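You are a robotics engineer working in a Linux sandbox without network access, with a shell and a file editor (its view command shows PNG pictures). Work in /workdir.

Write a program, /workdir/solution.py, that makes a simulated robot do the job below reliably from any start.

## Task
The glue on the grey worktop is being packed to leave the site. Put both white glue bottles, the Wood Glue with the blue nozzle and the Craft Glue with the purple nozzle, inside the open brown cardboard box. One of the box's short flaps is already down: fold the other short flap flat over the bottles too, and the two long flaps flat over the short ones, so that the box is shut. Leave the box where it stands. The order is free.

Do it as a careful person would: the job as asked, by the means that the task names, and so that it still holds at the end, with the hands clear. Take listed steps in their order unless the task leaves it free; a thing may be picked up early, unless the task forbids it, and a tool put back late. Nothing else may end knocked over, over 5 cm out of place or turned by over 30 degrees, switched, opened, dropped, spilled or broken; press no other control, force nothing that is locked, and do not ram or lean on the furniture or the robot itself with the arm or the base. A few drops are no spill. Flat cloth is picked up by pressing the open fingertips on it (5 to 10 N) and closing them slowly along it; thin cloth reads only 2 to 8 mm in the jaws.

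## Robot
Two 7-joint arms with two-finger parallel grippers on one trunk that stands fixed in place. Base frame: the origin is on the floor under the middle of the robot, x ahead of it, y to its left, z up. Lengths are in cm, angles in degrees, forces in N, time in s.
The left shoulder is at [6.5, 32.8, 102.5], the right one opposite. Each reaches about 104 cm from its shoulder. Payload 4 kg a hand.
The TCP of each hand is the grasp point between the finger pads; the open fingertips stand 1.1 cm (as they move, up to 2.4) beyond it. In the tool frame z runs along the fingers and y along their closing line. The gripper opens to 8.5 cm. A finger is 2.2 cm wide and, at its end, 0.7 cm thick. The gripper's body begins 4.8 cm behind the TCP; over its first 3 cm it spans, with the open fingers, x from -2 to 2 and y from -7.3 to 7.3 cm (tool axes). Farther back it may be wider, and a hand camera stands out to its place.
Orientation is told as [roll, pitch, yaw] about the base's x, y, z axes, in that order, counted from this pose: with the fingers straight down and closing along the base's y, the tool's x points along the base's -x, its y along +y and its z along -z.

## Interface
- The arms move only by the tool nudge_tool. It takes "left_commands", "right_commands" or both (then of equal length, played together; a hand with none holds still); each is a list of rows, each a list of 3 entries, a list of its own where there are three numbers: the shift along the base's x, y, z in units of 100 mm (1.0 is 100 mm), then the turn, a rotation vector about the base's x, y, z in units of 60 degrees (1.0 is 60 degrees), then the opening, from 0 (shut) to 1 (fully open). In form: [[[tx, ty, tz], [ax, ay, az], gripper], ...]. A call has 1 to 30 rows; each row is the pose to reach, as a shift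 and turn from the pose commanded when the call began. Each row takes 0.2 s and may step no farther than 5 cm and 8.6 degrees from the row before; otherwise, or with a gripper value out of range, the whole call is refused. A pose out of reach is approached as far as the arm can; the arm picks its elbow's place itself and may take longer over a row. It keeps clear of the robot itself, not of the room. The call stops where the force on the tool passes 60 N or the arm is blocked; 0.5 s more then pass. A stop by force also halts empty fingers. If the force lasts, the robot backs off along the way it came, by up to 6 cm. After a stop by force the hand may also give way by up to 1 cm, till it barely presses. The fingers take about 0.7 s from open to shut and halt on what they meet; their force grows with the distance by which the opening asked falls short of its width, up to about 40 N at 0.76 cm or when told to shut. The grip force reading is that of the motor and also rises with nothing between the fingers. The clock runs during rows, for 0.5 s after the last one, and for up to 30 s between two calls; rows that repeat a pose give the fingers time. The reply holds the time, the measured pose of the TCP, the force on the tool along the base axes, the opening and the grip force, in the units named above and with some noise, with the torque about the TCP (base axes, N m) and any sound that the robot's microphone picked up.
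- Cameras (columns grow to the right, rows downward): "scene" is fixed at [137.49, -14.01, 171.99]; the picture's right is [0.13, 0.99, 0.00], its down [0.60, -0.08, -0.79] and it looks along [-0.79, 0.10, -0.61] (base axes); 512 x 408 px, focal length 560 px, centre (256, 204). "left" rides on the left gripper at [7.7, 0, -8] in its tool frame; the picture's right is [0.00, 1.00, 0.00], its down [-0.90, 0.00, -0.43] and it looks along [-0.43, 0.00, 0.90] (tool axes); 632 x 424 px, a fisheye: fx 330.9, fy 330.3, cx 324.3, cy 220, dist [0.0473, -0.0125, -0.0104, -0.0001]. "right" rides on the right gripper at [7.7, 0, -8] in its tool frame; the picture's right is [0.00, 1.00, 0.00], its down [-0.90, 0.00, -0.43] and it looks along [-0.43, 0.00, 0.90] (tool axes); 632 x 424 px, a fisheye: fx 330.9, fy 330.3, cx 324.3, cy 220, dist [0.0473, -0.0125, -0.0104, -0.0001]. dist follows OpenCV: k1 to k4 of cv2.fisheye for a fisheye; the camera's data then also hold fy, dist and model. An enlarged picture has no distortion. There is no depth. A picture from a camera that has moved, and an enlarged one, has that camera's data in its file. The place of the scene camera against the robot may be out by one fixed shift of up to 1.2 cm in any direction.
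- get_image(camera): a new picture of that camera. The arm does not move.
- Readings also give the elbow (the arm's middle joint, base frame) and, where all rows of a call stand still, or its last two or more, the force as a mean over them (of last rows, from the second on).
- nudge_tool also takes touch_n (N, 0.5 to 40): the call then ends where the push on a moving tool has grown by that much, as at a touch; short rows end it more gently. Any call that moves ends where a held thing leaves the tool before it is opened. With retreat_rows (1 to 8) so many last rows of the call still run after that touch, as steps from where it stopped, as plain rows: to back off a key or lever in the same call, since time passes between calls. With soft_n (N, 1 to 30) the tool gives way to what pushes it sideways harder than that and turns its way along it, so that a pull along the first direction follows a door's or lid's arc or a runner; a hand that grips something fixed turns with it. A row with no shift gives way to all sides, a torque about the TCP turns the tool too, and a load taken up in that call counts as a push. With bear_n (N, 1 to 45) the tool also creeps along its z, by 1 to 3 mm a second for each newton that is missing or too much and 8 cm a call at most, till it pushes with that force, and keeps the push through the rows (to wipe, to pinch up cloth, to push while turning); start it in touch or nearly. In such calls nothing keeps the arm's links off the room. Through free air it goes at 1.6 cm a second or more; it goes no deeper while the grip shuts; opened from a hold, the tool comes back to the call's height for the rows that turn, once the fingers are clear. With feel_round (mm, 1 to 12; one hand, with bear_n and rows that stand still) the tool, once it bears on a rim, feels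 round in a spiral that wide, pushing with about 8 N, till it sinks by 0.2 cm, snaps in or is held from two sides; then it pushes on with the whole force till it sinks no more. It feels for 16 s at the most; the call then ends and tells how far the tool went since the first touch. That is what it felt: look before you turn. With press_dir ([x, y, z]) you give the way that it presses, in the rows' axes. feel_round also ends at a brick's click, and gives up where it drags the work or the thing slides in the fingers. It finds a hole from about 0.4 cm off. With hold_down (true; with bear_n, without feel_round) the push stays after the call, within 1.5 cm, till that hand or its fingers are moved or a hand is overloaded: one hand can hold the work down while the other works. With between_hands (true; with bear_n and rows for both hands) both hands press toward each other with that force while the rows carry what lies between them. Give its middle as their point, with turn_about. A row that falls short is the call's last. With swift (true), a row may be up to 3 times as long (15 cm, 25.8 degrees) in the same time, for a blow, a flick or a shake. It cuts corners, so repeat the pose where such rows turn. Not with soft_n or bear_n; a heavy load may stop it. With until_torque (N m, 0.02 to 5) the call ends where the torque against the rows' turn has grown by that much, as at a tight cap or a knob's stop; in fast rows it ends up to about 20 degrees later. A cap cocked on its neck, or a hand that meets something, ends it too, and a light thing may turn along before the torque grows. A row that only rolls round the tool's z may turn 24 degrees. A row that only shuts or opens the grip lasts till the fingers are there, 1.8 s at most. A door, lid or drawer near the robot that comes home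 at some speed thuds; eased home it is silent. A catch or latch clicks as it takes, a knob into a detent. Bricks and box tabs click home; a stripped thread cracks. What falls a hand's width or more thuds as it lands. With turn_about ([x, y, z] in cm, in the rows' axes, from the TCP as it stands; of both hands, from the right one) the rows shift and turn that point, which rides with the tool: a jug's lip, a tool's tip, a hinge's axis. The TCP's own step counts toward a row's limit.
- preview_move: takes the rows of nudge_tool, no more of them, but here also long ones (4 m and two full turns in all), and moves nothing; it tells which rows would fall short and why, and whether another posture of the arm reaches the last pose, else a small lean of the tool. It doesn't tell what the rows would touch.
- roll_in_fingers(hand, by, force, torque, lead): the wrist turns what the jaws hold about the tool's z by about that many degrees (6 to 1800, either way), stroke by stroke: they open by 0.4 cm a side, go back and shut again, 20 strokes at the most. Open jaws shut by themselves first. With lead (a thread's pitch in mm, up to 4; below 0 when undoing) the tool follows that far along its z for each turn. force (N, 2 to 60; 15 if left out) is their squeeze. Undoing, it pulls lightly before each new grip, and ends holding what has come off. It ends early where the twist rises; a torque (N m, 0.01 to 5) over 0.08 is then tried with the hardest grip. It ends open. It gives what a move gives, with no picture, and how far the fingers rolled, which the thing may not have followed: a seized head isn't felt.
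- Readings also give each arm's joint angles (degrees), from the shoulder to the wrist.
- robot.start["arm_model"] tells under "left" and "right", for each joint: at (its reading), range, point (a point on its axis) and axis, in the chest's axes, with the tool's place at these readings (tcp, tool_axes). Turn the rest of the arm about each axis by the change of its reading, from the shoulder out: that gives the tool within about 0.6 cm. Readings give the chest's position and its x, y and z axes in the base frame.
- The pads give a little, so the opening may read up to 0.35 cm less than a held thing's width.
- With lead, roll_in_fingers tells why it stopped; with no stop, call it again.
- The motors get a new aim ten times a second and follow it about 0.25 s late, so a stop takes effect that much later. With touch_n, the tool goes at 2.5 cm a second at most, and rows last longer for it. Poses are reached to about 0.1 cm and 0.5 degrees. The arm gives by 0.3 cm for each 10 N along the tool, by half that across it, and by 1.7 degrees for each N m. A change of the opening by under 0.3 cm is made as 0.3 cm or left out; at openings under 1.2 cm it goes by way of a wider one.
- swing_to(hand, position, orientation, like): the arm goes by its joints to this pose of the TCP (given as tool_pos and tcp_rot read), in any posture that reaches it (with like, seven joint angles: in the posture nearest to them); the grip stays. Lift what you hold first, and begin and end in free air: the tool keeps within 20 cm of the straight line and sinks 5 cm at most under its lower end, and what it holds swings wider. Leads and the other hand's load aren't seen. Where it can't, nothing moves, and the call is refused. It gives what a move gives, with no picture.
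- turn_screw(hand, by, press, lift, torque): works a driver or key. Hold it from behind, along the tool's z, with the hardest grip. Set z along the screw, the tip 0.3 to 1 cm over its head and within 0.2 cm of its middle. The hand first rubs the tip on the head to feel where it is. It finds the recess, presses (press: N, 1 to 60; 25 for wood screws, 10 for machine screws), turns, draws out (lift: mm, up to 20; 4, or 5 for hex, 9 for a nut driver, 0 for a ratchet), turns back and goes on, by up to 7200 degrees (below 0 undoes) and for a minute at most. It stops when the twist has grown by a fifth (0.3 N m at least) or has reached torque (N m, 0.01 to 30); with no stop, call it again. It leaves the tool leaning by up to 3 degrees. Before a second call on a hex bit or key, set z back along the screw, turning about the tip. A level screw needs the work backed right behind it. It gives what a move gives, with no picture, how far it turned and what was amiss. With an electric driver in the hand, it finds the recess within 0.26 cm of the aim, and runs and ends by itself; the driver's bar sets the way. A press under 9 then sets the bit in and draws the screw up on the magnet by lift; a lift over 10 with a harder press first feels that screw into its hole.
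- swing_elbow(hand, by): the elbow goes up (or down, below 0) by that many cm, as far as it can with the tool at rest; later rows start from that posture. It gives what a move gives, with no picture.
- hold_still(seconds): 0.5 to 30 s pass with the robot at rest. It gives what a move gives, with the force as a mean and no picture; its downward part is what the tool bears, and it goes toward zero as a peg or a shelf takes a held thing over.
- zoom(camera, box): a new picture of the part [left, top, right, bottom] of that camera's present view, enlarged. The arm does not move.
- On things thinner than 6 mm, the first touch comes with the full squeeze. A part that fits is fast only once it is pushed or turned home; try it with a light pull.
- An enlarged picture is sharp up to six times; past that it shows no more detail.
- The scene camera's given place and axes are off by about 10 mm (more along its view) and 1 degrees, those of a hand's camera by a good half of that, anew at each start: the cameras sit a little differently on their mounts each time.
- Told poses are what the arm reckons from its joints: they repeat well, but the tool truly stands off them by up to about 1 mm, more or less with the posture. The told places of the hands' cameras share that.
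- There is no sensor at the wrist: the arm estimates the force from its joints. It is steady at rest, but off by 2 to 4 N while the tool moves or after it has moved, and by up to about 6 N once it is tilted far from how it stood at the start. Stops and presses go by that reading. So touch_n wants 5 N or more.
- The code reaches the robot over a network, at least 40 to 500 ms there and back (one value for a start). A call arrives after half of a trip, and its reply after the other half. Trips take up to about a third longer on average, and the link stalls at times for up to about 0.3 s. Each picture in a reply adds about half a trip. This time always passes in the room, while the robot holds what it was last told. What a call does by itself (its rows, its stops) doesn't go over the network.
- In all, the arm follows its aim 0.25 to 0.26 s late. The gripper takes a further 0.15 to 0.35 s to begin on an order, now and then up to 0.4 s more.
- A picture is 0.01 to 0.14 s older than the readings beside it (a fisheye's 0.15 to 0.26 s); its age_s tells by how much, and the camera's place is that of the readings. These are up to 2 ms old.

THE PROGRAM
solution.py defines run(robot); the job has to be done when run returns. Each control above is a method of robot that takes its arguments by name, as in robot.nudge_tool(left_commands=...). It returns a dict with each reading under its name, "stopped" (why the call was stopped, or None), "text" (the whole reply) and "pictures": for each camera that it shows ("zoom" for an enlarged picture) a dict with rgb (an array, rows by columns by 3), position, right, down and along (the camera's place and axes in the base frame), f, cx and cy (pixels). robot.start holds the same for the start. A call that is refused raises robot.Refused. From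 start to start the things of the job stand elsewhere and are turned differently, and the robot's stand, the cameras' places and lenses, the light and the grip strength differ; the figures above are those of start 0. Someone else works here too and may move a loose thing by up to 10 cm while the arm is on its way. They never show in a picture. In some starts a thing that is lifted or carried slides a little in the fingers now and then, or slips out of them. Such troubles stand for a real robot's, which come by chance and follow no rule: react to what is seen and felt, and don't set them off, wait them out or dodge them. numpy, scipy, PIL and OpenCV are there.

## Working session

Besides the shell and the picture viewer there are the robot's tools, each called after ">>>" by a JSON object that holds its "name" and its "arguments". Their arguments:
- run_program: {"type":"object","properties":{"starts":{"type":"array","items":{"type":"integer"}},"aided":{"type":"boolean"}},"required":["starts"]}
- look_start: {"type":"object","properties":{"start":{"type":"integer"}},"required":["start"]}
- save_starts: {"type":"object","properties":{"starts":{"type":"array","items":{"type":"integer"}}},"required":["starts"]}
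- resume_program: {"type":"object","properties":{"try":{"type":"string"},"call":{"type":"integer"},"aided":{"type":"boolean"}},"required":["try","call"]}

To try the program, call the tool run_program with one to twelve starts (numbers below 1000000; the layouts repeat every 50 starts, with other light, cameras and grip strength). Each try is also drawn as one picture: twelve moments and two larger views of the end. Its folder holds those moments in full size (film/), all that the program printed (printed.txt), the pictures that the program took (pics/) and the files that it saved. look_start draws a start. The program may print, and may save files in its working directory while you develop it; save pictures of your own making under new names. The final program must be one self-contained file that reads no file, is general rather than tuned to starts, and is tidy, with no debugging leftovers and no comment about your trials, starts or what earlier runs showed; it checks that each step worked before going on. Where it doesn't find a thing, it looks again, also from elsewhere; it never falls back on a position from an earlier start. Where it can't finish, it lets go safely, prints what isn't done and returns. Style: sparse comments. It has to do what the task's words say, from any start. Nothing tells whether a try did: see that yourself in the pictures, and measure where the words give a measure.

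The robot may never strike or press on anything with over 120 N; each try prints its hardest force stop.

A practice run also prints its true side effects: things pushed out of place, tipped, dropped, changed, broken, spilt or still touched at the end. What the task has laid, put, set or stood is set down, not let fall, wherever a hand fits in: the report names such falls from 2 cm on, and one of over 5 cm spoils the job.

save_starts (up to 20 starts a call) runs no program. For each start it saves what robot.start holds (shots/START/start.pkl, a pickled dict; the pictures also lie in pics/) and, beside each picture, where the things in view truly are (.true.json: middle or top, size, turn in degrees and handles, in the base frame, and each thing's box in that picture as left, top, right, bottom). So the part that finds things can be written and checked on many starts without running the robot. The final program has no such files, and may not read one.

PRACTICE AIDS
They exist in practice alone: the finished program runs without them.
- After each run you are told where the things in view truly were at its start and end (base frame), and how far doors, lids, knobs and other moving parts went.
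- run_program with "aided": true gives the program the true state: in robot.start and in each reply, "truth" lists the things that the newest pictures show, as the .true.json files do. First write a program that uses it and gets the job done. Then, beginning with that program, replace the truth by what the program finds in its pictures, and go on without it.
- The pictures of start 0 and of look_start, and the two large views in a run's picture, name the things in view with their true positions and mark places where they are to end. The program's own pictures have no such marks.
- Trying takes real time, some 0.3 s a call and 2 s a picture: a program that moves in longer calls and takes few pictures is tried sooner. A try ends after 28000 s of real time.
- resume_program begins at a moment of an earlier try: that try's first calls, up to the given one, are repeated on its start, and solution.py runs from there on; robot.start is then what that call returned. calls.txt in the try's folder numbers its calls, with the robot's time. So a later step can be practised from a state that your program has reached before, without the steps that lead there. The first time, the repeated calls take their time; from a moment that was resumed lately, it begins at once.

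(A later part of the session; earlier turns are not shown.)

>>> {"name": "run_program", "arguments": {"starts": [27]}}

```text
start 27: the program ran to its end; ended at 43 s after 22 calls; force stops 0; side effects: none; picture: runs/006_start27/film.png
truly, at the start (base frame, cm): glue bottle middle [70.2, 28.3, 98.7], turned 51.0 degrees; cardboard box middle [72.7, -1.6, 101.3], turned 79.0 degrees; glue bottle middle [72.7, -50.6, 98.7], turned 136.0 degrees; cardboard box right flap middle [77.1, 20.1, 118.7], turned to 30.1 degrees (shut -90.0, open 60.0); cardboard box back flap middle [54.5, 2.1, 118.0], turned to 45.2 degrees (shut -90.0, open 60.0); cardboard box front flap middle [90.9, -5.3, 118.0], turned to 45.2 degrees (shut -90.0, open 60.0); cardboard box left flap middle [70.3, -13.2, 112.7], turned to -90.0 degrees (shut -90.0, open 60.0)
truly, at the end (base frame, cm): glue bottle middle [70.2, 28.3, 98.7], turned 51.0 degrees; cardboard box middle [72.7, -1.6, 101.3], turned 79.0 degrees; glue bottle middle [72.7, -50.6, 98.7], turned 136.0 degrees; cardboard box right flap middle [77.1, 20.1, 118.7], turned to 30.1 degrees (shut -90.0, open 60.0); cardboard box back flap middle [54.5, 2.1, 118.0], turned to 45.2 degrees (shut -90.0, open 60.0); cardboard box front flap middle [90.9, -5.3, 118.0], turned to 45.2 degrees (shut -90.0, open 60.0); cardboard box left flap middle [70.3, -13.2, 112.7], turned to -90.0 degrees (shut -90.0, open 60.0)
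truly, parts that move: cardboard box right flap turns from -90 (shut) to 60 (open) degrees: 30.1 at the start, 30.1 to 30.1 on the way, 30.1 at the end; cardboard box back flap turns from -90 (shut) to 60 (open) degrees: 45.2 at the start, 45.2 to 45.2 on the way, 45.2 at the end; cardboard box front flap turns from -90 (shut) to 60 (open) degrees: 45.2 at the start, 45.2 to 45.2 on the way, 45.2 at the end; cardboard box left flap turns from -90 (shut) to 60 (open) degrees: -90 at the start, -90 to -90 on the way, -90 at the end
swing 10.2 [50.05, 44.96, 139.98] [0.7, 70.0, -179.4] F [-1.6, 2.9, -1.8] T [-0.33, -0.49, -0.46] w 8.53 0.0 q [13.5, -21.0, 28.9, 92.5, -14.9, 39.3, 25.6] el [-8.19, 37.1, 141.9] None
 18.4 [70.06, 26.02, 136.02] [-90.1, 59.6, 90.1] F [-3.2, 3.8, -1.0] T [-0.3, -0.26, -0.43] w 8.53 0.1 q [-113.9, -12.5, -110.7, 99.3, 9.8, -14.5, 9.2] el [8.59, 23.61, 143.41] None
 26.4 [69.96, 25.96, 135.96] [90.1, 30.3, -90.1] F [-2.2, 3.1, -2.0] T [-0.01, -0.31, -0.48] w 8.53 0.0 q [-133.8, -7.1, -137.0, 99.9, -12.8, -15.3, -52.2] el [8.7, 27.81, 144.18] None
 33.5 [70.03, 26.01, 136.02] [90.1, 30.2, -89.9] F [-1.1, 3.3, -1.9] T [-0.28, -0.29, -0.19] w 0.0 19.9 q [-133.6, -7.2, -136.7, 99.8, -13.1, -15.2, -52.1] el [8.69, 27.71, 144.2] None
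 41.7 [69.99, 26.04, 136.02] [-90.1, 59.8, 90.0] F [-1.1, 2.6, -1.5] T [-0.22, -0.26, -0.45] w 0.0 20.0 q [-114.3, -12.0, -111.4, 99.4, 8.9, -14.5, 10.3] el [8.61, 23.89, 143.5] None
```

```bash
cd /workdir; cat > /tmp/t.py <<'E'
import pickle,numpy as np,cv2
out=pickle.load(open('runs/006_start27/hand.pkl','rb')); ims=[]
for k,(pic,(p,R),w) in enumerate(out[:4]):
    ax=0 if k in(0,3) else 1; S=24
    zz,xx=np.meshgrid(np.arange(6,-36,-1/S),np.arange(13,-11,-1/S))
    X=p+zz[...,None]*R[:,2]+xx[...,None]*R[:,ax]-pic['position']; d=X@pic['along']
    im=cv2.remap(pic['rgb'],(pic['cx']+pic['f']*(X@pic['right'])/d).astype('f4'),(pic['cy']+pic['f']*(X@pic['down'])/d).astype('f4'),cv2.INTER_CUBIC)
    im=(255*(im/255.)**.6).astype('u1')
    for z in range(6,-36,-2):
        cv2.putText(im,str(z),((6-z)*S-8,14),0,.4,(255,255,0))
        for x in range(12,-11,-2): cv2.circle(im,((6-z)*S,(13-x)*S),2 if x and z else 3,(255,0,0),-1)
    for x in range(12,-11,-2): cv2.putText(im,str(x),(4,(13-x)*S+4),0,.4,(255,255,0))
    ims.append(im)
cv2.imwrite('/tmp/m.png',np.vstack([np.hstack(ims[:2]),np.hstack([ims[3],ims[2]])])[...,::-1])
E
python3 /tmp/t.py
```

```text
(no output)
```

View /tmp/m.png

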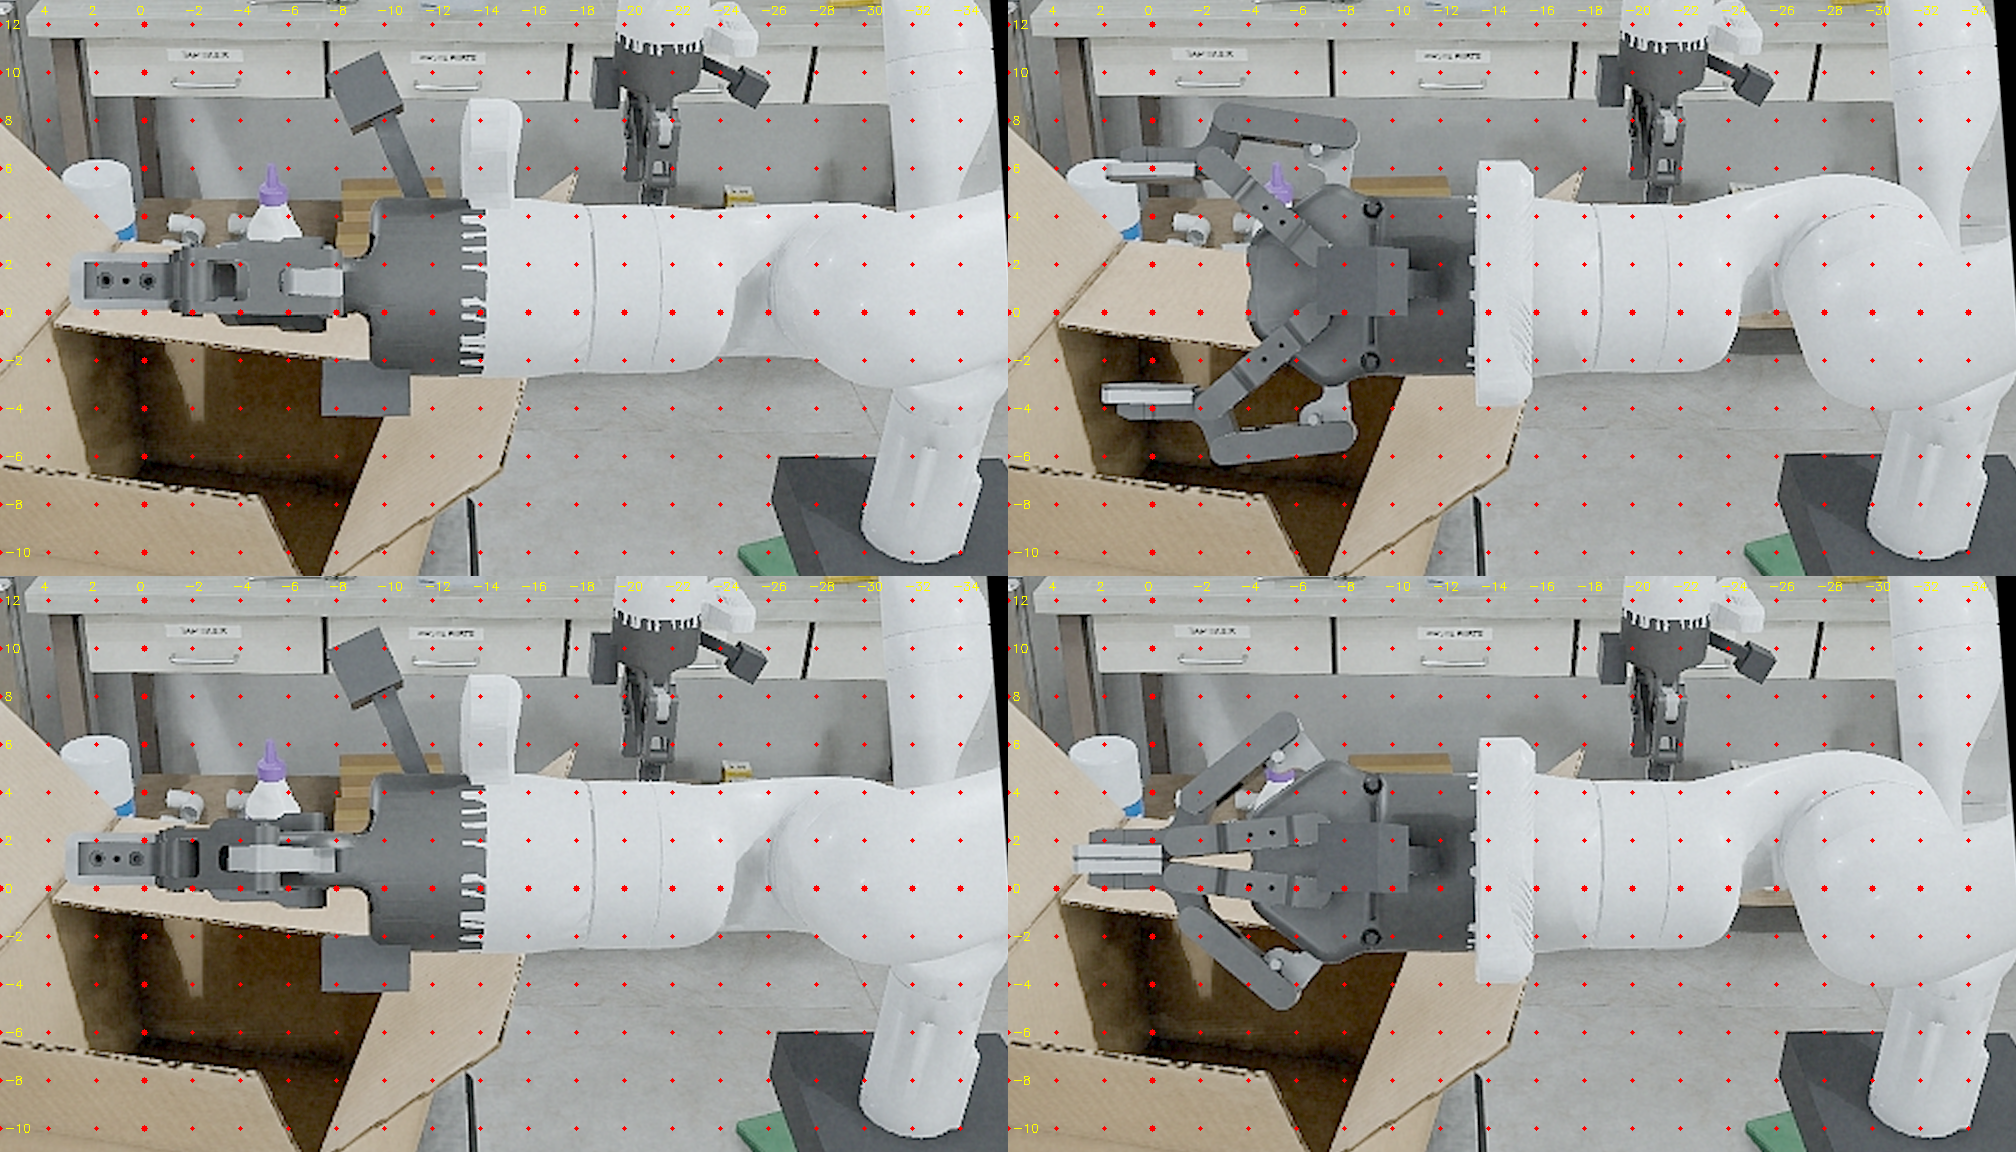

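```bash
cd /workdir; cat > dev/p1_model.py <<'E'
"""Packs the two glue bottles into the cardboard box and folds its flaps shut.

Lengths are in cm and angles in degrees. A tool pose is [x, y, z, heading, tilt, roll]:
tilt 0 points the fingers down, roll 0 keeps the hand camera on top.
"""
import cv2
import numpy as np
from scipy import ndimage
from scipy.spatial.transform import Rotation

HANDS = ("left", "right")
UP = np.array([0.0, 0.0, 1.0])
FINGERS_DOWN = np.diag([-1.0, 1.0, -1.0])
FULL_OPENING = 8.5
WRIST_BACK = 30.95

WORKTOP = 90.0
CARD = 0.4
BOX_HALF = np.array([18.9, 13.9])
BOX_HEIGHT = 22.7
# direction from the box's middle, hinge distance, hinge height, half width, length
FLAPS = np.array([[0, 18.7, 22.7, 13.4, 13.7], [90, 13.7, 23.2, 18.8, 13.6],
                  [-90, 13.7, 23.2, 18.8, 13.6], [180, 18.7, 22.7, 13.4, 13.7]])
FLAP_NAMES = ("short flap", "first long flap", "second long flap", "folded short flap")
FLAT = -90.0

CAP_HEIGHT = 13.5
CAP_RADIUS = 1.5
BOTTLE_HEIGHT = 17.5
BOTTLE_HALF = np.array([3.3, 2.1])


class Trouble(Exception):
    """A step could not be done."""


# ---------------------------------------------------------------- geometry

def unit(v):
    return v / np.maximum(np.linalg.norm(v, axis=-1, keepdims=True), 1e-9)


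def dot(a, b):
    return (a * b).sum(-1)


def wrap(angle):
    return (angle + 180.0) % 360.0 - 180.0


def level(heading):
    a = np.radians(heading)
    return np.stack([np.cos(a), np.sin(a), np.zeros_like(a)], -1)


def heading_of(v):
    return np.degrees(np.arctan2(v[..., 1], v[..., 0]))


def angle_between(a, b):
    return np.degrees(np.arccos(np.clip(dot(unit(a), unit(b)), -1, 1)))


def axes_of(pose):
    """The tool's axes, as columns."""
    a, t, r = (np.radians(pose[..., i]) for i in (3, 4, 5))
    ca, sa, ct, st = np.cos(a), np.sin(a), np.cos(t), np.sin(t)
    cr, sr = np.cos(r)[..., None], np.sin(r)[..., None]
    top = np.stack([ct * ca, ct * sa, st], -1)
    side = np.stack([sa, -ca, np.zeros_like(a)], -1)
    along = np.stack([st * ca, st * sa, -ct], -1)
    return np.stack([cr * top + sr * side, cr * side - sr * top, along], -1)


def pose_of(position, axes, near=None):
    """The pose with these axes; of the ways to write it, the one closest to `near`."""
    pose = np.r_[position, heading_of(axes[:, 2]), angle_between(axes[:, 2], -UP), 0.0]
    if near is not None and pose[4] < 3:
        pose[3:5] = near[3], pose[4] * np.cos(np.radians(pose[3] - near[3]))
    plain = axes_of(pose)
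    pose[5] = np.degrees(np.arctan2(axes[:, 0] @ plain[:, 1], axes[:, 0] @ plain[:, 0]))
    if near is None:
        return pose
    ways = np.array([pose, np.r_[position, pose[3] + 180, -pose[4], pose[5] + 180]])
    ways[:, 3:] = near[3:] + wrap(ways[:, 3:] - near[3:])
    return ways[np.argmin(np.abs(ways - near).sum(1))]


def shifted(pose, by):
    return pose + np.concatenate([by, np.zeros_like(by)], -1)


def backed(pose, by):
    return shifted(pose, -by * axes_of(pose)[..., 2])


def between(keys, counts):
    """Poses along straight legs between key poses, the first key left out."""
    legs = []
    for k, n in enumerate(counts):
        f = (np.arange(1, n + 1) / n)[:, None]
        legs.append(keys[..., k, None, :] * (1 - f) + keys[..., k + 1, None, :] * f)
    return np.concatenate(legs, -2)


def leg_lengths(keys, cm, degrees):
    axes = Rotation.from_matrix(axes_of(keys))
    step = np.diff(keys, axis=0)
    turn = np.maximum(np.degrees((axes[1:] * axes[:-1].inv()).magnitude()),
                      0.6 * np.abs(step[:, 3:]).max(1))
    return np.maximum(np.linalg.norm(step[:, :3], axis=1) / cm, turn / degrees)


def finely(keys, cm=1.5, degrees=3.0):
    return between(keys, np.maximum(np.ceil(leg_lengths(keys, cm, degrees)), 1).astype(int))


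# ---------------------------------------------------------------- the robot

def fingertip(width):
    return 2.4 - 1.3 * (width / FULL_OPENING) ** 2.5


def hand_spheres(width):
    """Rows of x, y, z, radius in the tool frame; the first four are the finger pads."""
    k, tip = width / FULL_OPENING, fingertip(width)
    joint = np.array([1.8 + 4.3 * k, tip - 4.9])
    knuckle = np.array([4.8 + 0.9 * k ** 0.5, -6.3 - 2.2 * k])
    paired = [(0, width / 2 + 0.25, tip - 1.0, 1.1), (0, width / 2 + 0.25, tip - 2.6, 1.15),
              (0, *joint, 1.4), (0, *(joint + knuckle) / 2, 1.35), (0, *knuckle, 1.35),
              (0, 1.0 + 0.25 * width, -4.6, 1.9), (0, 2.0, -7.2, 2.3),
              (5.9, 2.8, -15.2, 2.1), (-3.8, 1.2, -9.2, 1.9)]
    rows = [(x, s * y, z, r) for x, y, z, r in paired for s in (1, -1)]
    rows += [(8.0, 0, -9.8, 1.9), (5.3, 0, -11.3, 1.3), (-3.8, 0, -11.0, 1.9), (0, 0, -11.6, 4.0)]
    rows += [(0, 0, z, 3.9) for z in (-14.8, -18, -21.3, -24.6)]
    return np.array(rows + [(0, 0, -28, 4.5), (0, 0, -WRIST_BACK, 5.0)])


class Arm:
    def __init__(self, start, hand):
        model = start["arm_model"][hand]
        chest, origin = np.array(start["chest axes"]).T, np.array(start["chest position"])
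        self.hand = hand
        self.side = 1 if hand == "left" else -1
        self.points = np.array(model["point"]) @ chest.T + origin
        self.joint_axes = unit(np.array(model["axis"]) @ chest.T)
        self.zero = np.radians(model["at"])
        self.range = np.radians(model["range"])
        self.tcp = chest @ model["tcp"] + origin
        self.tool = self.told_axes(start)
        self.shoulder = np.r_[self.points[0, :2], self.points[1, 2]]
        self.cross = np.array([np.cross(np.eye(3), a) for a in self.joint_axes])
        self.q = self.zero.copy()
        self.pose = pose_of(self.tcp, self.tool)
        self.width = FULL_OPENING

    def told_axes(self, reply):
        told = Rotation.from_euler("xyz", reply[self.hand + "_tcp_rot"], degrees=True)
        return told.as_matrix() @ FINGERS_DOWN

    def forward(self, q):
        """TCP, tool axes, joint points and joint axes for rows of joint angles."""
        n = len(q)
        sin, versin = np.sin(q - self.zero), 1 - np.cos(q - self.zero)
        turns = (np.eye(3) + sin[..., None, None] * self.cross
                 + versin[..., None, None] * (self.cross @ self.cross))
        points, axes = np.empty((n, 7, 3)), np.empty((n, 7, 3))
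        points[:, 0], axes[:, 0], turn = self.points[0], self.joint_axes[0], turns[:, 0]
        for i in range(1, 7):
            flat = turn.reshape(-1, 3)
            points[:, i] = points[:, i - 1] + (flat @ (self.points[i] - self.points[i - 1])).reshape(n, 3)
            axes[:, i] = (flat @ self.joint_axes[i]).reshape(n, 3)
            turn = turn @ turns[:, i]
        return points[:, 6] + turn @ (self.tcp - self.points[6]), turn @ self.tool, points, axes

    def step(self, q, position, axes):
        """The least joint motion toward a pose, which is how the arm itself moves."""
        tcp, now, points, joint_axes = self.forward(q)
        spin = axes @ now.transpose(0, 2, 1)
        spin = spin[:, [2, 0, 1], [1, 2, 0]] - spin[:, [1, 2, 0], [2, 0, 1]]
        error = np.concatenate([position - tcp, 15 * spin], 1)
        jac = np.concatenate([np.cross(joint_axes, tcp[:, None] - points), 30 * joint_axes], 2)
        move = (jac @ np.linalg.solve(jac.transpose(0, 2, 1) @ jac + 2 * np.eye(6), error[..., None]))[..., 0]
        return q + move / np.maximum(1, np.abs(move).max(1, keepdims=True) / 0.5), points[:, 3], error

    def follow(self, q, poses):
        """Joint angles and elbow places along each of a batch of paths."""
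        axes = axes_of(poses)
        q = np.broadcast_to(q, (len(poses), 7))
        joints, elbows = [], []
        for t in range(poses.shape[1]):
            q, elbow, _ = self.step(q, poses[:, t, :3], axes[:, t])
            joints.append(q)
            elbows.append(elbow)
        return np.stack(joints, 1), np.stack(elbows[1:] + [self.forward(q)[2][:, 3]], 1)

    def roomy_posture(self, pose):
        """The elbow-up posture for a pose that leaves the joints most room."""
        q = np.random.default_rng(0).uniform(*self.range.T, (200, 7)) * 0.6
        for _ in range(40):
            q, elbow, error = self.step(q, pose[:3], axes_of(pose)[None])
            q = np.clip(q, *self.range.T)
        outward = self.side * np.cross(level(pose[3]), elbow - self.shoulder)[:, 2]
        cost = ((q ** 2 * [1, 0, 1, 0, 1, 0, 0.3]).sum(1) + ((outward - 3) / 15) ** 2
                - 0.1 * elbow[:, 2] + 10 * np.linalg.norm(error, axis=1))
        return q[np.argmin(cost)]

    def capsules(self):
        tcp, axes, points, _ = (v[0] for v in self.forward(self.q[None]))
        return [(self.shoulder, points[3], 7.0), (points[3], points[5], 7.0),
                (points[5], tcp - 5 * axes[:, 2], 10.0)]


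# ---------------------------------------------------------------- the things

class Box:
    def __init__(self, x, y, yaw, angles=(30.0, 45.0, 45.0, FLAT)):
        self.origin = np.array([x, y, WORKTOP])
        self.yaw = yaw
        self.angles = np.array(angles, float)
        self.axes = np.column_stack([level(yaw), level(yaw + 90), UP])

    def values(self):
        return np.r_[self.origin[:2], self.yaw, self.angles]

    def with_angle(self, flap, angle):
        other = Box(*self.values()[:3], self.angles)
        other.angles[flap] = angle
        return other

    def local(self, points):
        return (points - self.origin) @ self.axes

    def place(self, u, v, height):
        return self.origin + np.stack(np.broadcast_arrays(u, v, height), -1) @ self.axes.T

    def opening(self):
        return self.place((FLAPS[3, 4] - FLAPS[3, 1] + BOX_HALF[0]) / 2, 0.0, BOX_HEIGHT)

    def holds(self, point):
        u, v, height = self.local(point)
        return abs(u) < BOX_HALF[0] and abs(v) < BOX_HALF[1] and height < BOX_HEIGHT - 2

    def flap_frame(self, flap, angle):
        """Middle of the hinge, and the directions along it, up the flap and out of its outer face."""
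        direction, distance, height = FLAPS[flap, :3]
        out, a = level(self.yaw + direction), np.radians(angle)[..., None]
        return (self.origin + distance * out + height * UP, np.cross(UP, out),
                out * np.sin(a) + UP * np.cos(a), out * np.cos(a) - UP * np.sin(a))

    def flap_distance(self, flap, x, y, z, angle):
        direction, distance, height, half, length = FLAPS[flap].tolist()
        c, s = level(self.yaw + direction)[:2].tolist()
        x, y = x - float(self.origin[0]), y - float(self.origin[1])
        out, z = c * x + s * y - distance, z - (WORKTOP + height)
        a = np.radians(angle).astype(x.dtype)
        radial, normal = out * np.sin(a) + z * np.cos(a), out * np.cos(a) - z * np.sin(a)
        radial = np.maximum(np.abs(radial - length / 2) - length / 2, 0)
        beside = np.maximum(np.abs(c * y - s * x) - half, 0)
        return np.sqrt(radial * radial + normal * normal + beside * beside) - CARD / 2

    def distance(self, x, y, z, skip=None):
        c, s = self.axes[:2, 0].tolist()
        dx, dy = x - float(self.origin[0]), y - float(self.origin[1])
        u = np.abs(c * dx + s * dy) - float(FLAPS[0, 1])
        v = np.abs(c * dy - s * dx) - float(FLAPS[1, 1])
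        inside = np.minimum(np.maximum(u, v), 0)
        u, v, above = np.maximum(u, 0), np.maximum(v, 0), np.maximum(z - (WORKTOP + BOX_HEIGHT + 0.3), 0)
        nearest = np.sqrt(u * u + v * v + inside * inside + above * above) - CARD / 2
        for flap in range(4):
            if flap != skip:
                nearest = np.minimum(nearest, self.flap_distance(flap, x, y, z, self.angles[flap]))
        return nearest


class Bottle:
    """A bottle by the middle of its cap and the direction in which its nozzle points."""

    def __init__(self, cap, axis=UP):
        self.cap, self.axis = np.array(cap, float), unit(np.array(axis, float))

    def at(self, height):
        return self.cap + (height - CAP_HEIGHT) * self.axis

    def standing(self):
        return self.axis[2] > 0.9

    def capsules(self):
        return [(self.at(2.5), self.at(9.0), 3.3), (self.at(12.0), self.at(16.2), 1.6)]

    def spheres(self):
        a = unit(np.cross(self.axis, UP if abs(self.axis[2]) < 0.7 else level(0.0)))
        b = np.cross(self.axis, a)
        rim = [np.r_[self.at(1.2) + 1.9 * d, 1.6] for d in (a, b, -a, -b)]
        return np.array(rim + [np.r_[self.at(h), r] for h, r in ((3.3, 3.3), (6.3, 3.3), (9.2, 3.2), (16.2, 1.3))])


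class World:
    """What a moving arm has to keep clear of."""

    def __init__(self, box, capsules=(), clutter=None):
        self.box, self.capsules, self.clutter = box, list(capsules), clutter

    def plus(self, capsules):
        return World(self.box, self.capsules + list(capsules), self.clutter)

    def distance(self, points, skip=None):
        """For points laid out as [..., xyz, n]; the worktop itself is left out."""
        x, y, z = (np.ascontiguousarray(points[..., i, :], np.float32) for i in range(3))
        nearest = self.box.distance(x, y, z, skip)
        for a, b, radius in self.capsules:
            low, high = (np.minimum(a, b) - radius - 9).tolist(), (np.maximum(a, b) + radius + 9).tolist()
            near = np.nonzero((x > low[0]) & (x < high[0]) & (y > low[1]) & (y < high[1]) & (z < high[2]))
            p = np.stack([x[near], y[near], z[near]], -1) - a
            p -= np.clip(p @ (b - a) / ((b - a) @ (b - a)), 0, 1)[:, None] * (b - a)
            nearest[near] = np.minimum(nearest[near], np.sqrt(np.einsum("ij,ij->i", p, p)) - radius)
        return nearest

E
cat > dev/p2_plan.py <<'E'

# ---------------------------------------------------------------- planning

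class Score:
    """Residuals of a batch of candidates; a fault of 1 or more rules one out."""

    def __init__(self, n):
        self.parts, self.fault = [], np.zeros(n)

    def cost(self, residual):
        self.parts.append(residual.reshape(len(self.fault), -1).astype(np.float32))

    def limit(self, excess, room, weight=1.0):
        x = np.maximum(excess / room, 0).reshape(len(self.fault), -1)
        self.cost(weight * (x + 5 * np.maximum(x - 0.7, 0)))
        self.fault = np.maximum(self.fault, x.max(1))

    def residuals(self):
        return np.concatenate(self.parts, 1)

    def total(self):
        return sum(np.einsum("ij,ij->i", p, p) for p in self.parts)


def optimise(judge, seeds, scale, keep=8, rounds=18):
    """Levenberg-Marquardt from the best seeds; gives values, cost and fault of the best result."""
    size = seeds.shape[1]
    cost = np.concatenate([judge(seeds[i:i + 300]).total() for i in range(0, len(seeds), 300)])
    order = np.argsort(cost)[:keep]
    best, cost, damping = seeds[order], cost[order], np.full(len(order), 3.0)
    probes = np.vstack([np.zeros(size), 0.02 * np.diag(scale)])
    factors = np.array([0.1, 0.5, 3.0, 30.0])
    for turn in range(rounds):
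        n, rows, before = len(best), np.arange(len(best)), cost
        r = judge((best[:, None] + probes).reshape(-1, size)).residuals().reshape(n, size + 1, -1)
        jac = (r[:, 1:] - r[:, :1]) / 0.02
        normal = (jac @ jac.transpose(0, 2, 1)).astype(float)
        slope = (jac @ r[:, 0, :, None]).astype(float)
        tries = damping[:, None] * factors
        steps = np.linalg.solve(normal[:, None] + tries[..., None, None] * np.eye(size), -slope[:, None])[..., 0]
        steps /= np.maximum(1, np.abs(steps).max(-1, keepdims=True) / 1.5)
        trials = best[:, None] + steps * scale
        costs = judge(trials.reshape(-1, size)).total().reshape(n, -1)
        pick = costs.argmin(1)
        better = costs[rows, pick] < cost
        best = np.where(better[:, None], trials[rows, pick], best)
        cost = np.minimum(costs[rows, pick], cost)
        damping = np.clip(np.where(better, tries[rows, pick], damping * 30), 0.05, 1e5)
        if turn > 3 and (before - cost).max() < 0.01 * cost.min():
            break
        if turn % 4 == 3 and n > 2:
            order = np.argsort(cost)[:max(2, n * 2 // 3)]
            best, cost, damping = best[order], cost[order], damping[order]
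    fault = judge(best).fault
    k = np.argmin(cost + 1e3 * (fault >= 1))
    return best[k], cost[k], fault[k]


def carried(poses, spheres):
    """Base-frame middles of tool-frame spheres, as [candidate, step, xyz, sphere]."""
    axes, middles = axes_of(poses).astype(np.float32), spheres[..., :3].astype(np.float32)
    turned = axes.reshape(len(poses), -1, 3) @ np.swapaxes(middles, -1, -2)
    return turned.reshape(*poses.shape[:2], 3, -1) + poses[..., :3, None].astype(np.float32)


def keep_clear(score, world, points, radii, margin=(3.0, 0.8), skip=None, worktop=True):
    """margin: the gap that is wanted and the gap that is needed."""
    radii, (wanted, needed) = np.float32(radii), (np.float32(m) for m in margin)
    score.limit(wanted - (world.distance(points, skip) - radii), wanted - needed, 0.5)
    if worktop:
        score.limit(0.8 - (points[..., 2, :] - radii - WORKTOP).min(-1), 0.8)
    if world.clutter is not None:
        score.cost(0.4 * np.maximum(2.5 - (world.clutter.distance(points) - radii), 0))


LINK_STOPS = np.array([0.0, 0.25, 0.45, 0.62, 0.8])


def link_spheres(arm, elbows, wrists):
    fore = elbows[..., None] + (wrists - elbows)[..., None] * LINK_STOPS
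    upper = elbows[..., None] + (arm.shoulder - elbows)[..., None] * LINK_STOPS[1:3]
    return np.concatenate([fore, upper], -1), np.array([6.5, 5.0, 4.8, 4.8, 4.8, 5.5, 5.5])


def judge_arm(score, arm, q, poses, world):
    """Reach, joint ranges and links along the paths; gives the joint angles."""
    wrists = poses[..., :3] - WRIST_BACK * axes_of(poses)[..., 2]
    stretch = np.linalg.norm(wrists - arm.shoulder, axis=-1)
    score.limit(stretch - 70.0, 3.0)
    score.limit(36.0 - stretch, 8.0)
    joints, elbows = arm.follow(q, poses)
    beyond = np.maximum(joints - arm.range[:, 1], arm.range[:, 0] - joints)
    score.limit(np.degrees(beyond[..., [0, 1, 2, 4, 6]]) + 25, 21.0, 0.7)
    score.limit(np.degrees(beyond[..., 5]) + 12, 10.0, 0.7)
    score.cost(0.03 * np.maximum(20 - np.degrees(np.abs(joints[..., 5])), 0))
    score.cost(1.2 * np.diff(joints, axis=1))
    keep_clear(score, world, *link_spheres(arm, elbows, wrists), margin=(5.0, 1.5))
    return joints


def lead_in(arm, poses, steps=8):
    """Joint angles after a straight move to each of the poses."""
    keys = np.stack([np.broadcast_to(arm.pose, poses.shape), poses], 1)
    return arm.follow(arm.q, between(keys, [steps]))[0][:, -1]


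def easing(world, pose, spheres, steps, margin):
    """Margins that begin at the gaps a hand already has."""
    gap = world.distance(carried(pose[None, None], spheres))[0] - spheres[:, 3]
    short = np.maximum(margin[1] + 0.6 - gap, 0) * np.linspace(1, 0, steps)[:, None]
    return margin[0] - short, margin[1] - short


def plan_transit(arm, world, goal, rng, held=None):
    """Key poses from the arm's present pose to the goal, or None."""
    spheres = hand_spheres(arm.width)
    if held is not None:
        spheres = np.vstack([spheres, held])

    def keys_of(vias):
        ends = np.broadcast_to([arm.pose, goal], (len(vias), 2, 6))
        return np.concatenate([ends[:, :1], vias.reshape(len(vias), -1, 6), ends[:, 1:]], 1)

    def judge_poses(poses, stride):
        score = Score(len(poses))
        margin = easing(world, arm.pose, spheres, poses.shape[1], (3.5, 0.8))
        points = carried(poses, spheres)
        keep_clear(score, world, points, spheres[:, 3], margin)
        score.cost(0.05 * np.maximum(WORKTOP + 24 - (points[..., 2, :] - spheres[:, 3]).min(-1), 0))
        score.cost(0.08 * np.diff(poses, axis=1) * [1, 1, 1, 0.3, 0.3, 0.3])
        judge_arm(score, arm, arm.q, poses[:, stride - 1::stride], world)
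        return score

    def judge(vias):
        return judge_poses(between(keys_of(vias), [12, 18, 12]), 3)

    straight = np.array([arm.pose, goal])
    ends_fault = judge_poses(np.array([[arm.pose, arm.pose]]), 1).fault[0]
    if judge_poses(finely(straight, 1.0)[None], 1).fault[0] < max(0.35, ends_fault + 0.02):
        return straight
    for n in (200, 600, 1200):
        seeds = np.empty((n, 2, 6))
        for k, end in enumerate(straight):
            f = rng.uniform(0, 0.4, (n, 1)) ** 1.5
            size = rng.uniform(0, 1, (n, 1))
            seeds[:, k] = backed(end * (1 - f) + straight[1 - k] * f, size * rng.uniform(0, 22, (n, 1)))
            seeds[:, k] += size * rng.normal([0, 0, 10, 0, 8, 0], [6, 6, 7, 15, 12, 10], (n, 6))
        vias, _, _ = optimise(judge, seeds.reshape(n, -1), np.tile([4, 4, 4, 12, 12, 15], 2), n // 40, 14)
        keys = keys_of(vias[None])[0]
        if judge_poses(finely(keys)[None], 1).fault[0] < 1:
            return keys
    return None


def plan_unfolding(arm, world, goal, rng):
    """Postures that lead from the arm's first posture to one with room to work."""
    last = arm.roomy_posture(goal)
    spheres = hand_spheres(FULL_OPENING)

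    def judge(vias):
        ends = np.broadcast_to([arm.q, last], (len(vias), 2, 7))
        q = between(np.concatenate([ends[:, :1], vias.reshape(-1, 2, 7), ends[:, 1:]], 1), [8, 8, 8])
        tcp, axes, points, _ = (v.reshape(*q.shape[:2], *v.shape[1:]) for v in arm.forward(q.reshape(-1, 7)))
        hand = axes @ spheres[:, :3].T + tcp[..., None]
        score = Score(len(q))
        keep_clear(score, world, hand, spheres[:, 3], (8.0, 1.0))
        keep_clear(score, world, *link_spheres(arm, points[:, :, 3], points[:, :, 5]), margin=(8.0, 2.0))
        score.limit(np.degrees(np.maximum(q - arm.range[:, 1], arm.range[:, 0] - q)) + 5, 6.0)
        score.cost(0.3 * np.maximum(arm.pose[2] + 2 - tcp[..., 2], 0))
        score.cost(0.1 * np.diff(tcp, axis=1))
        score.cost(3 * np.diff(q, axis=1, prepend=ends[:, :1]))
        return score

    line = np.r_[arm.q * 2 + last, arm.q + last * 2] / 3
    seeds = line + rng.normal(0, 0.3, (150, 14)) * np.linspace(0, 1, 150)[:, None]
    vias, _, fault = optimise(judge, seeds, np.full(14, 0.2), 4, 12)
    return np.vstack([vias.reshape(2, 7), last]), fault


def plan_view(arm, world, target, rng, distance, pitch=35.0, aside=0.0, roll=0.0):
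    """A pose whose camera sees the target: that far off, `pitch` from straight down."""
    bearing = heading_of(target - arm.shoulder)
    spheres = hand_spheres(arm.width)
    wish = np.array([distance, bearing + aside, pitch, roll])

    def pose_for(v):
        sight = level(v[:, 1]) * np.sin(np.radians(v[:, 2:3])) - UP * np.cos(np.radians(v[:, 2:3]))
        pose = np.column_stack([target - v[:, :1] * sight, v[:, 1], v[:, 2] + 20, v[:, 3]])
        return shifted(pose, axes_of(pose) @ [-7.7, 0, 8.0]), pose[:, :3]

    def judge(v):
        poses, eyes = pose_for(v)
        score = Score(len(v))
        score.cost((v - wish) / [8, 25, 14, 20])
        keep_clear(score, world, carried(poses[:, None], spheres), spheres[:, 3], (7.0, 2.5))
        judge_arm(score, arm, lead_in(arm, poses), np.stack([poses, poses], 1), world)
        if not world.box.holds(target - 3 * UP) or target[2] < WORKTOP + BOX_HEIGHT - 3:
            ray = target[:, None] + unit(eyes - target)[..., None] * np.arange(2.0, 36.0, 1.5)
            score.cost(np.maximum(3.5 - World(world.box).distance(ray), 0) * 0.4)
        return score

    seeds = wish + rng.normal(0, 1, (200, 4)) * [8, 30, 15, 5] * np.linspace(0, 1, 200)[:, None]
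    v, cost, fault = optimise(judge, seeds, np.array([4.0, 10, 8, 10]), 4, 8)
    return (pose_for(v[None])[0][0], cost) if fault < 1 else (None, np.inf)


class Delivery:
    """Taking one bottle with one arm and setting it down in the box.

    Its values are the grasp's heading and tilt, the spot in the box, the turn on the way there
    and three poses in between.
    """
    SCALE = np.array([10, 6, 2.5, 2.5, 10] + [3, 3, 3, 10, 8] * 3, float)
    LEGS = [2, 8, 14, 10, 10, 2]
    HOVER = 2.5

    def __init__(self, arm, world, bottle, favoured=None, flip=False):
        self.arm, self.world, self.bottle, self.favoured, self.flip = arm, world, bottle, favoured, flip
        self.fixed_grasp = None
        self.values, self.cost, self.fault = None, np.inf, np.inf
        upright = bottle.standing()
        self.hold_width = 2 * (CAP_RADIUS if upright else BOTTLE_HALF[0])
        self.open_width = 6.5 if upright else FULL_OPENING

    def grasps(self, v):
        if self.fixed_grasp is not None:
            return np.tile(self.fixed_grasp, (len(v), 1))
        pose = np.column_stack([np.zeros((len(v), 3)), v[:, :2], np.zeros(len(v))])
        plain = axes_of(pose)
        if self.bottle.standing():
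            return shifted(pose, self.bottle.cap + 0.35 * UP - 0.9 * plain[..., 2])
        nozzle = -self.bottle.axis if self.flip else self.bottle.axis
        first = heading_of(self.bottle.cap - self.arm.shoulder) - heading_of(nozzle)
        roll = np.degrees(np.arctan2(plain[..., 1] @ nozzle, plain[..., 0] @ nozzle))
        pose[:, 5] = -wrap(first) + wrap(roll + wrap(first))
        return shifted(pose, self.bottle.at(6.0) + 0.3 * UP - 0.3 * plain[..., 2])

    def keys(self, v):
        """From the grasp to the set-down, and the bottle's spheres in the tool frame."""
        grasp = self.grasps(v)
        spheres = self.bottle.spheres()
        held = (spheres[:, :3] - grasp[:, None, :3]) @ axes_of(grasp)
        down = grasp.copy()
        down[:, 3] += v[:, 4]
        middle = (self.bottle.at(7.0) - grasp[:, :3])[:, None] @ axes_of(grasp)
        height = 7.0 if self.bottle.standing() else BOTTLE_HALF[1]
        down[:, :3] = self.world.box.place(v[:, 2], v[:, 3], CARD + height) - dot(axes_of(down), middle)
        vias = np.concatenate([v[:, 5:].reshape(-1, 3, 5), np.tile(grasp[:, None, 5:], (1, 3, 1))], 2)
        vias[:, 0, :5] += grasp[:, :5]
        vias[:, 1:, :5] += down[:, None, :5]
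        ends = [grasp, shifted(grasp, 3 * UP), shifted(down, self.HOVER * UP), down]
        return np.concatenate([np.stack(ends[:2], 1), vias, np.stack(ends[2:], 1)], 1), held

    def judge(self, v, fine=False):
        keys, held = self.keys(v)
        grasp, down = keys[:, 0], keys[:, -1]
        poses = finely(keys[0])[None] if fine else between(keys, self.LEGS)
        score, world = Score(len(v)), self.world
        shut, spread = hand_spheres(self.hold_width), hand_spheres(self.open_width)
        keep_clear(score, world, carried(poses, shut), shut[:, 3])
        radii = self.bottle.spheres()[:, 3]
        load = carried(poses, held)
        gap = world.distance(self.bottle.spheres()[:, :3].T) - radii
        short = np.maximum(1.8 - gap, 0) * np.clip(np.linspace(1.5, -5, poses.shape[1]), 0, 1)[:, None]
        keep_clear(score, world, load, radii, (3.2 - short, 1.0 - short), worktop=False)
        from_ends = np.minimum(*(np.linalg.norm(poses[..., :2] - e[:, None, :2], axis=-1) for e in (grasp, down)))
        lowest = (load[..., 2, :4] - radii[:4]).min(-1) - WORKTOP
        score.cost(0.15 * np.maximum(np.minimum(2 * from_ends, 20) - 1.5 - lowest, 0))
        score.limit(np.abs(poses[..., 4] - grasp[:, None, 4]), 38.0, 0.6)
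        score.cost(0.08 * np.diff(poses, axis=1) * [1, 1, 1, 0.3, 0.3, 0.3])
        free = [backed(down, d) for d in (0, 3, 6)]
        stride = 1 if fine else 3
        arm_path = [poses[:, ::stride], down[:, None], free[-1][:, None]]
        q = self.arm.q
        if self.fixed_grasp is None:
            free += [backed(grasp, d) for d in (0, 3, 6, 9, 12)]
            arm_path.insert(0, np.stack([backed(grasp, 12), backed(grasp, 6), grasp], 1))
            q = lead_in(self.arm, arm_path[0][:, 0])
            if self.bottle.standing():
                score.limit(np.abs(grasp[:, 4] - 32), 28.0, 1.5)
            else:
                score.limit(np.abs(axes_of(grasp)[:, 2, 1]), 0.36, 3.0)
                score.limit(np.abs(grasp[:, 4]) - 25, 30.0)
        keep_clear(score, world, carried(np.stack(free, 1), spread), spread[:, 3], (2.5, 0.5),
                   worktop=self.bottle.standing())
        judge_arm(score, self.arm, q, np.concatenate(arm_path, 1), world)
        score.limit(np.abs(v[:, 2:4]) - (BOX_HALF - 5), 2.0)
        if self.favoured is not None:
            score.cost(0.35 * (v[:, 2:4] - self.favoured))
        return score

    def seeds(self, rng, n):
        box, shoulder = self.world.box, self.arm.shoulder
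        v = np.empty((n, len(self.SCALE)))
        v[:, 0] = heading_of(self.bottle.cap - shoulder) + rng.normal(0, 15, n)
        v[:, 1] = rng.uniform(15 if self.bottle.standing() else 0, 52, n)
        v[:, 2], v[:, 3] = rng.uniform(-5, 13, n), rng.uniform(-9, 9, n)
        grasp = self.grasps(v)
        spot = box.place(v[:, 2], v[:, 3], 0.0)
        v[:, 4] = heading_of(spot - shoulder) - grasp[:, 3] + rng.normal(0, 15, n)
        inward = unit((spot - shoulder) * [1, 1, 0])
        lift, lean = rng.uniform(25, 40, n), rng.uniform(0, 20, n)
        back = unit((shoulder - grasp[:, :3]) * [1, 1, 0]) * rng.uniform(0, 22, (n, 1))
        v[:, 5:10] = np.column_stack([back[:, :2], lift * rng.uniform(0.7, 1, n), np.zeros(n), lean])
        toward = unit((grasp[:, :3] - spot) * [1, 1, 0])
        over = toward * rng.uniform(0, 22, (n, 1)) - inward * rng.uniform(0, 22, (n, 1))
        v[:, 10:15] = np.column_stack([over[:, :2], lift, -v[:, 4] * rng.uniform(0, 0.4, n), lean])
        within = (box.opening() - spot) * rng.uniform(0, 1, (n, 1)) - inward * rng.uniform(0, 7, (n, 1))
        v[:, 15:20] = np.column_stack([within[:, :2], rng.uniform(14, 27, n), np.zeros(n), lean / 2])
        return v

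    def solve(self, rng, n=600):
        seeds = self.seeds(rng, n) if n else self.values[None]
        if n and self.values is not None:
            seeds[0] = self.values
        self.values, self.cost, self.fault = optimise(self.judge, seeds, self.SCALE, max(1, n // 75), 22)
        if self.fault < 1:
            self.fault = self.judge(self.values[None], fine=True).fault[0]
        return self.fault < 1

    def path(self):
        return self.keys(self.values[None])[0][0]

    def delivered(self):
        keys = self.path()
        turn = axes_of(keys[-1]) @ axes_of(keys[0]).T
        return Bottle(keys[-1, :3] + turn @ (self.bottle.cap - keys[0, :3]), turn @ self.bottle.axis)


class Stroke:
    """Pushing a flap from one angle to another with the shut fingers.

    They bear on its outer face or, where the arm cannot get behind it, across one of its edges.
    The values are, for each of four stages: the fingertip's place along the hinge and up the flap,
    and the tool's heading, tilt and roll.
    """
    SCALE = np.tile([1.5, 1.0, 10, 10, 15], 4).astype(float)
    TIP, RADIUS, STANDOFF = 1.4, 1.1, 3.0

    def __init__(self, arm, world, flap, last):
        self.arm, self.world, self.flap = arm, world, flap
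        self.first, self.last = world.box.angles[flap], last
        self.values, self.cost, self.fault = None, np.inf, np.inf

    def contacts(self, v, steps):
        half, length = FLAPS[self.flap, 3:]
        stages = v.reshape(len(v), 4, 5)
        stages = np.concatenate([stages[:, :1], between(stages, [steps] * 3)], 1)
        angles = np.linspace(self.first, self.last, 3 * steps + 1)
        hinge, along, up, out = self.world.box.flap_frame(self.flap, angles)
        s, r = stages[..., 0], stages[..., 1]
        poses = np.concatenate([np.zeros_like(stages[..., :3]), stages[..., 2:]], -1)
        d = axes_of(poses)[..., 2]
        rising = np.maximum(dot(d, out), 0)
        room = np.stack([half - np.abs(s), length - r])
        entering = np.maximum(np.stack([-np.sign(s) * (d @ along), -dot(d, up)]), 0.02)
        edge = np.argmin(room / entering, 0)[None]
        overlap, entering = (np.take_along_axis(a, edge, 0)[0] for a in (room, entering))
        purchase = np.maximum(entering / np.hypot(entering, rising), 0.3)
        off = np.clip(overlap / entering, 0, 4) * rising + (self.RADIUS + CARD / 2) / purchase
        poses[..., :3] = hinge + s[..., None] * along + r[..., None] * up + off[..., None] * out - self.TIP * d
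        before, after = shifted(poses[:, :1], self.STANDOFF * out[0]), shifted(poses[:, -1:], self.STANDOFF * out[-1])
        return (np.concatenate([before, poses, after], 1), np.r_[angles[0], angles, angles[-1]],
                room.min(0), r, purchase)

    def judge(self, v, steps=5):
        poses, angles, overlap, lever, purchase = self.contacts(v, steps)
        score, world = Score(len(v)), self.world
        spheres = hand_spheres(0.0)
        points = carried(poses, spheres)
        wanted = np.where(spheres[:, 2] > -5, 1.0, 2.5)
        keep_clear(score, world, points, spheres[:, 3], (wanted, np.where(wanted > 1, 0.6, -0.1)), self.flap)
        body = points[..., 4:]
        gap = world.box.flap_distance(self.flap, *(body[..., i, :] for i in range(3)), angles[:, None])
        wanted = np.where(spheres[4:, 2] > -5, 0.3, 2.0)
        score.limit(wanted - (gap - spheres[4:, 3]), np.where(wanted > 1, 1.6, 0.8), 0.5)
        score.limit(2.2 - overlap, 1.1)
        score.limit(10.0 - lever, 3.5)
        score.limit(1.0 - purchase, 0.5)
        if self.last <= FLAT:
            score.limit(poses[:, -2, 4] - 45, 25.0)
        score.cost(np.diff(v.reshape(-1, 4, 5), axis=1) * [0.15, 0.2, 0.02, 0.02, 0.015])
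        score.cost(v[:, 4::5] * 0.006)
        swept = World(world.box.with_angle(self.flap, min(0.0, self.first)), world.capsules, world.clutter)
        judge_arm(score, self.arm, lead_in(self.arm, poses[:, 0], 10), poses, swept)
        return score

    def solve(self, rng, n=600):
        half, length = FLAPS[self.flap, 3:]
        hinge = self.world.box.flap_frame(self.flap, np.float64(0))[0]
        v = np.empty((n, 4, 5))
        at_edge = rng.random(n) < 0.6
        v[..., 0] = np.where(at_edge, rng.choice([-1, 1], n) * (half - 1.8), rng.uniform(3 - half, half - 3, n))[:, None]
        v[..., 1] = length - 2.4
        f = np.linspace(0, 1, 4)
        turn = rng.uniform(-75, 75, (n, 1))
        v[..., 2] = heading_of(hinge - self.arm.shoulder) + turn * (1 - f * rng.uniform(0, 0.8, (n, 1)))
        v[..., 3] = rng.uniform(45, 105, (n, 1)) * (1 - f ** 2) + rng.uniform(35, 80, (n, 1)) * f ** 2
        v[..., 4] = rng.normal(0, 30, (n, 1))
        self.values, self.cost, self.fault = optimise(self.judge, v.reshape(n, -1), self.SCALE, n // 75, 22)
        if self.fault < 1:
            self.fault = self.judge(self.values[None], 12).fault[0]
        return self.fault < 1

    def path(self):
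        return self.contacts(self.values[None], 12)[0][0]

E
cat > dev/common.py <<'E'
import json,pickle,sys,time,os
os.environ.setdefault('OPENBLAS_NUM_THREADS','1')
import numpy as np
np.set_printoptions(precision=1,suppress=True,linewidth=200)
def load(parts):
    g={}
    for p in parts: exec(compile(open(f'/workdir/dev/{p}.py').read(),p,'exec'),g)
    return g
def start(i): return pickle.load(open(f'/workdir/shots/{i}/start.pkl','rb'))
def truth(i):
    T={}
    for c in ['scene','left','right']:
        for t in json.load(open(f'/workdir/shots/{i}/pics/000_{c}.true.json'))['things']: T[(t['name'],tuple(t['centre']))]=t
    T=list(T.values()); box=[t for t in T if t['name']=='cardboard box'][0]
    bs=sorted([t for t in T if t['name']=='glue bottle'],key=lambda t:-np.arctan2(t['centre'][1],t['centre'][0]))
    return (box['centre'][0],box['centre'][1],box['yaw']),[(b['centre'][0],b['centre'][1],b['yaw']) for b in bs]
E
cat > dev/t_plan.py <<'E'
from common import *
globals().update(load(['p1_model','p2_plan']))
for i in map(int,sys.argv[1:]):
    st=start(i); bx,bs=truth(i); box=Box(*bx); rng=np.random.default_rng(0)
    arms={h:Arm(st,h) for h in HANDS}
    for a in arms.values():
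        h=heading_of(box.origin-a.shoulder)+a.side*35
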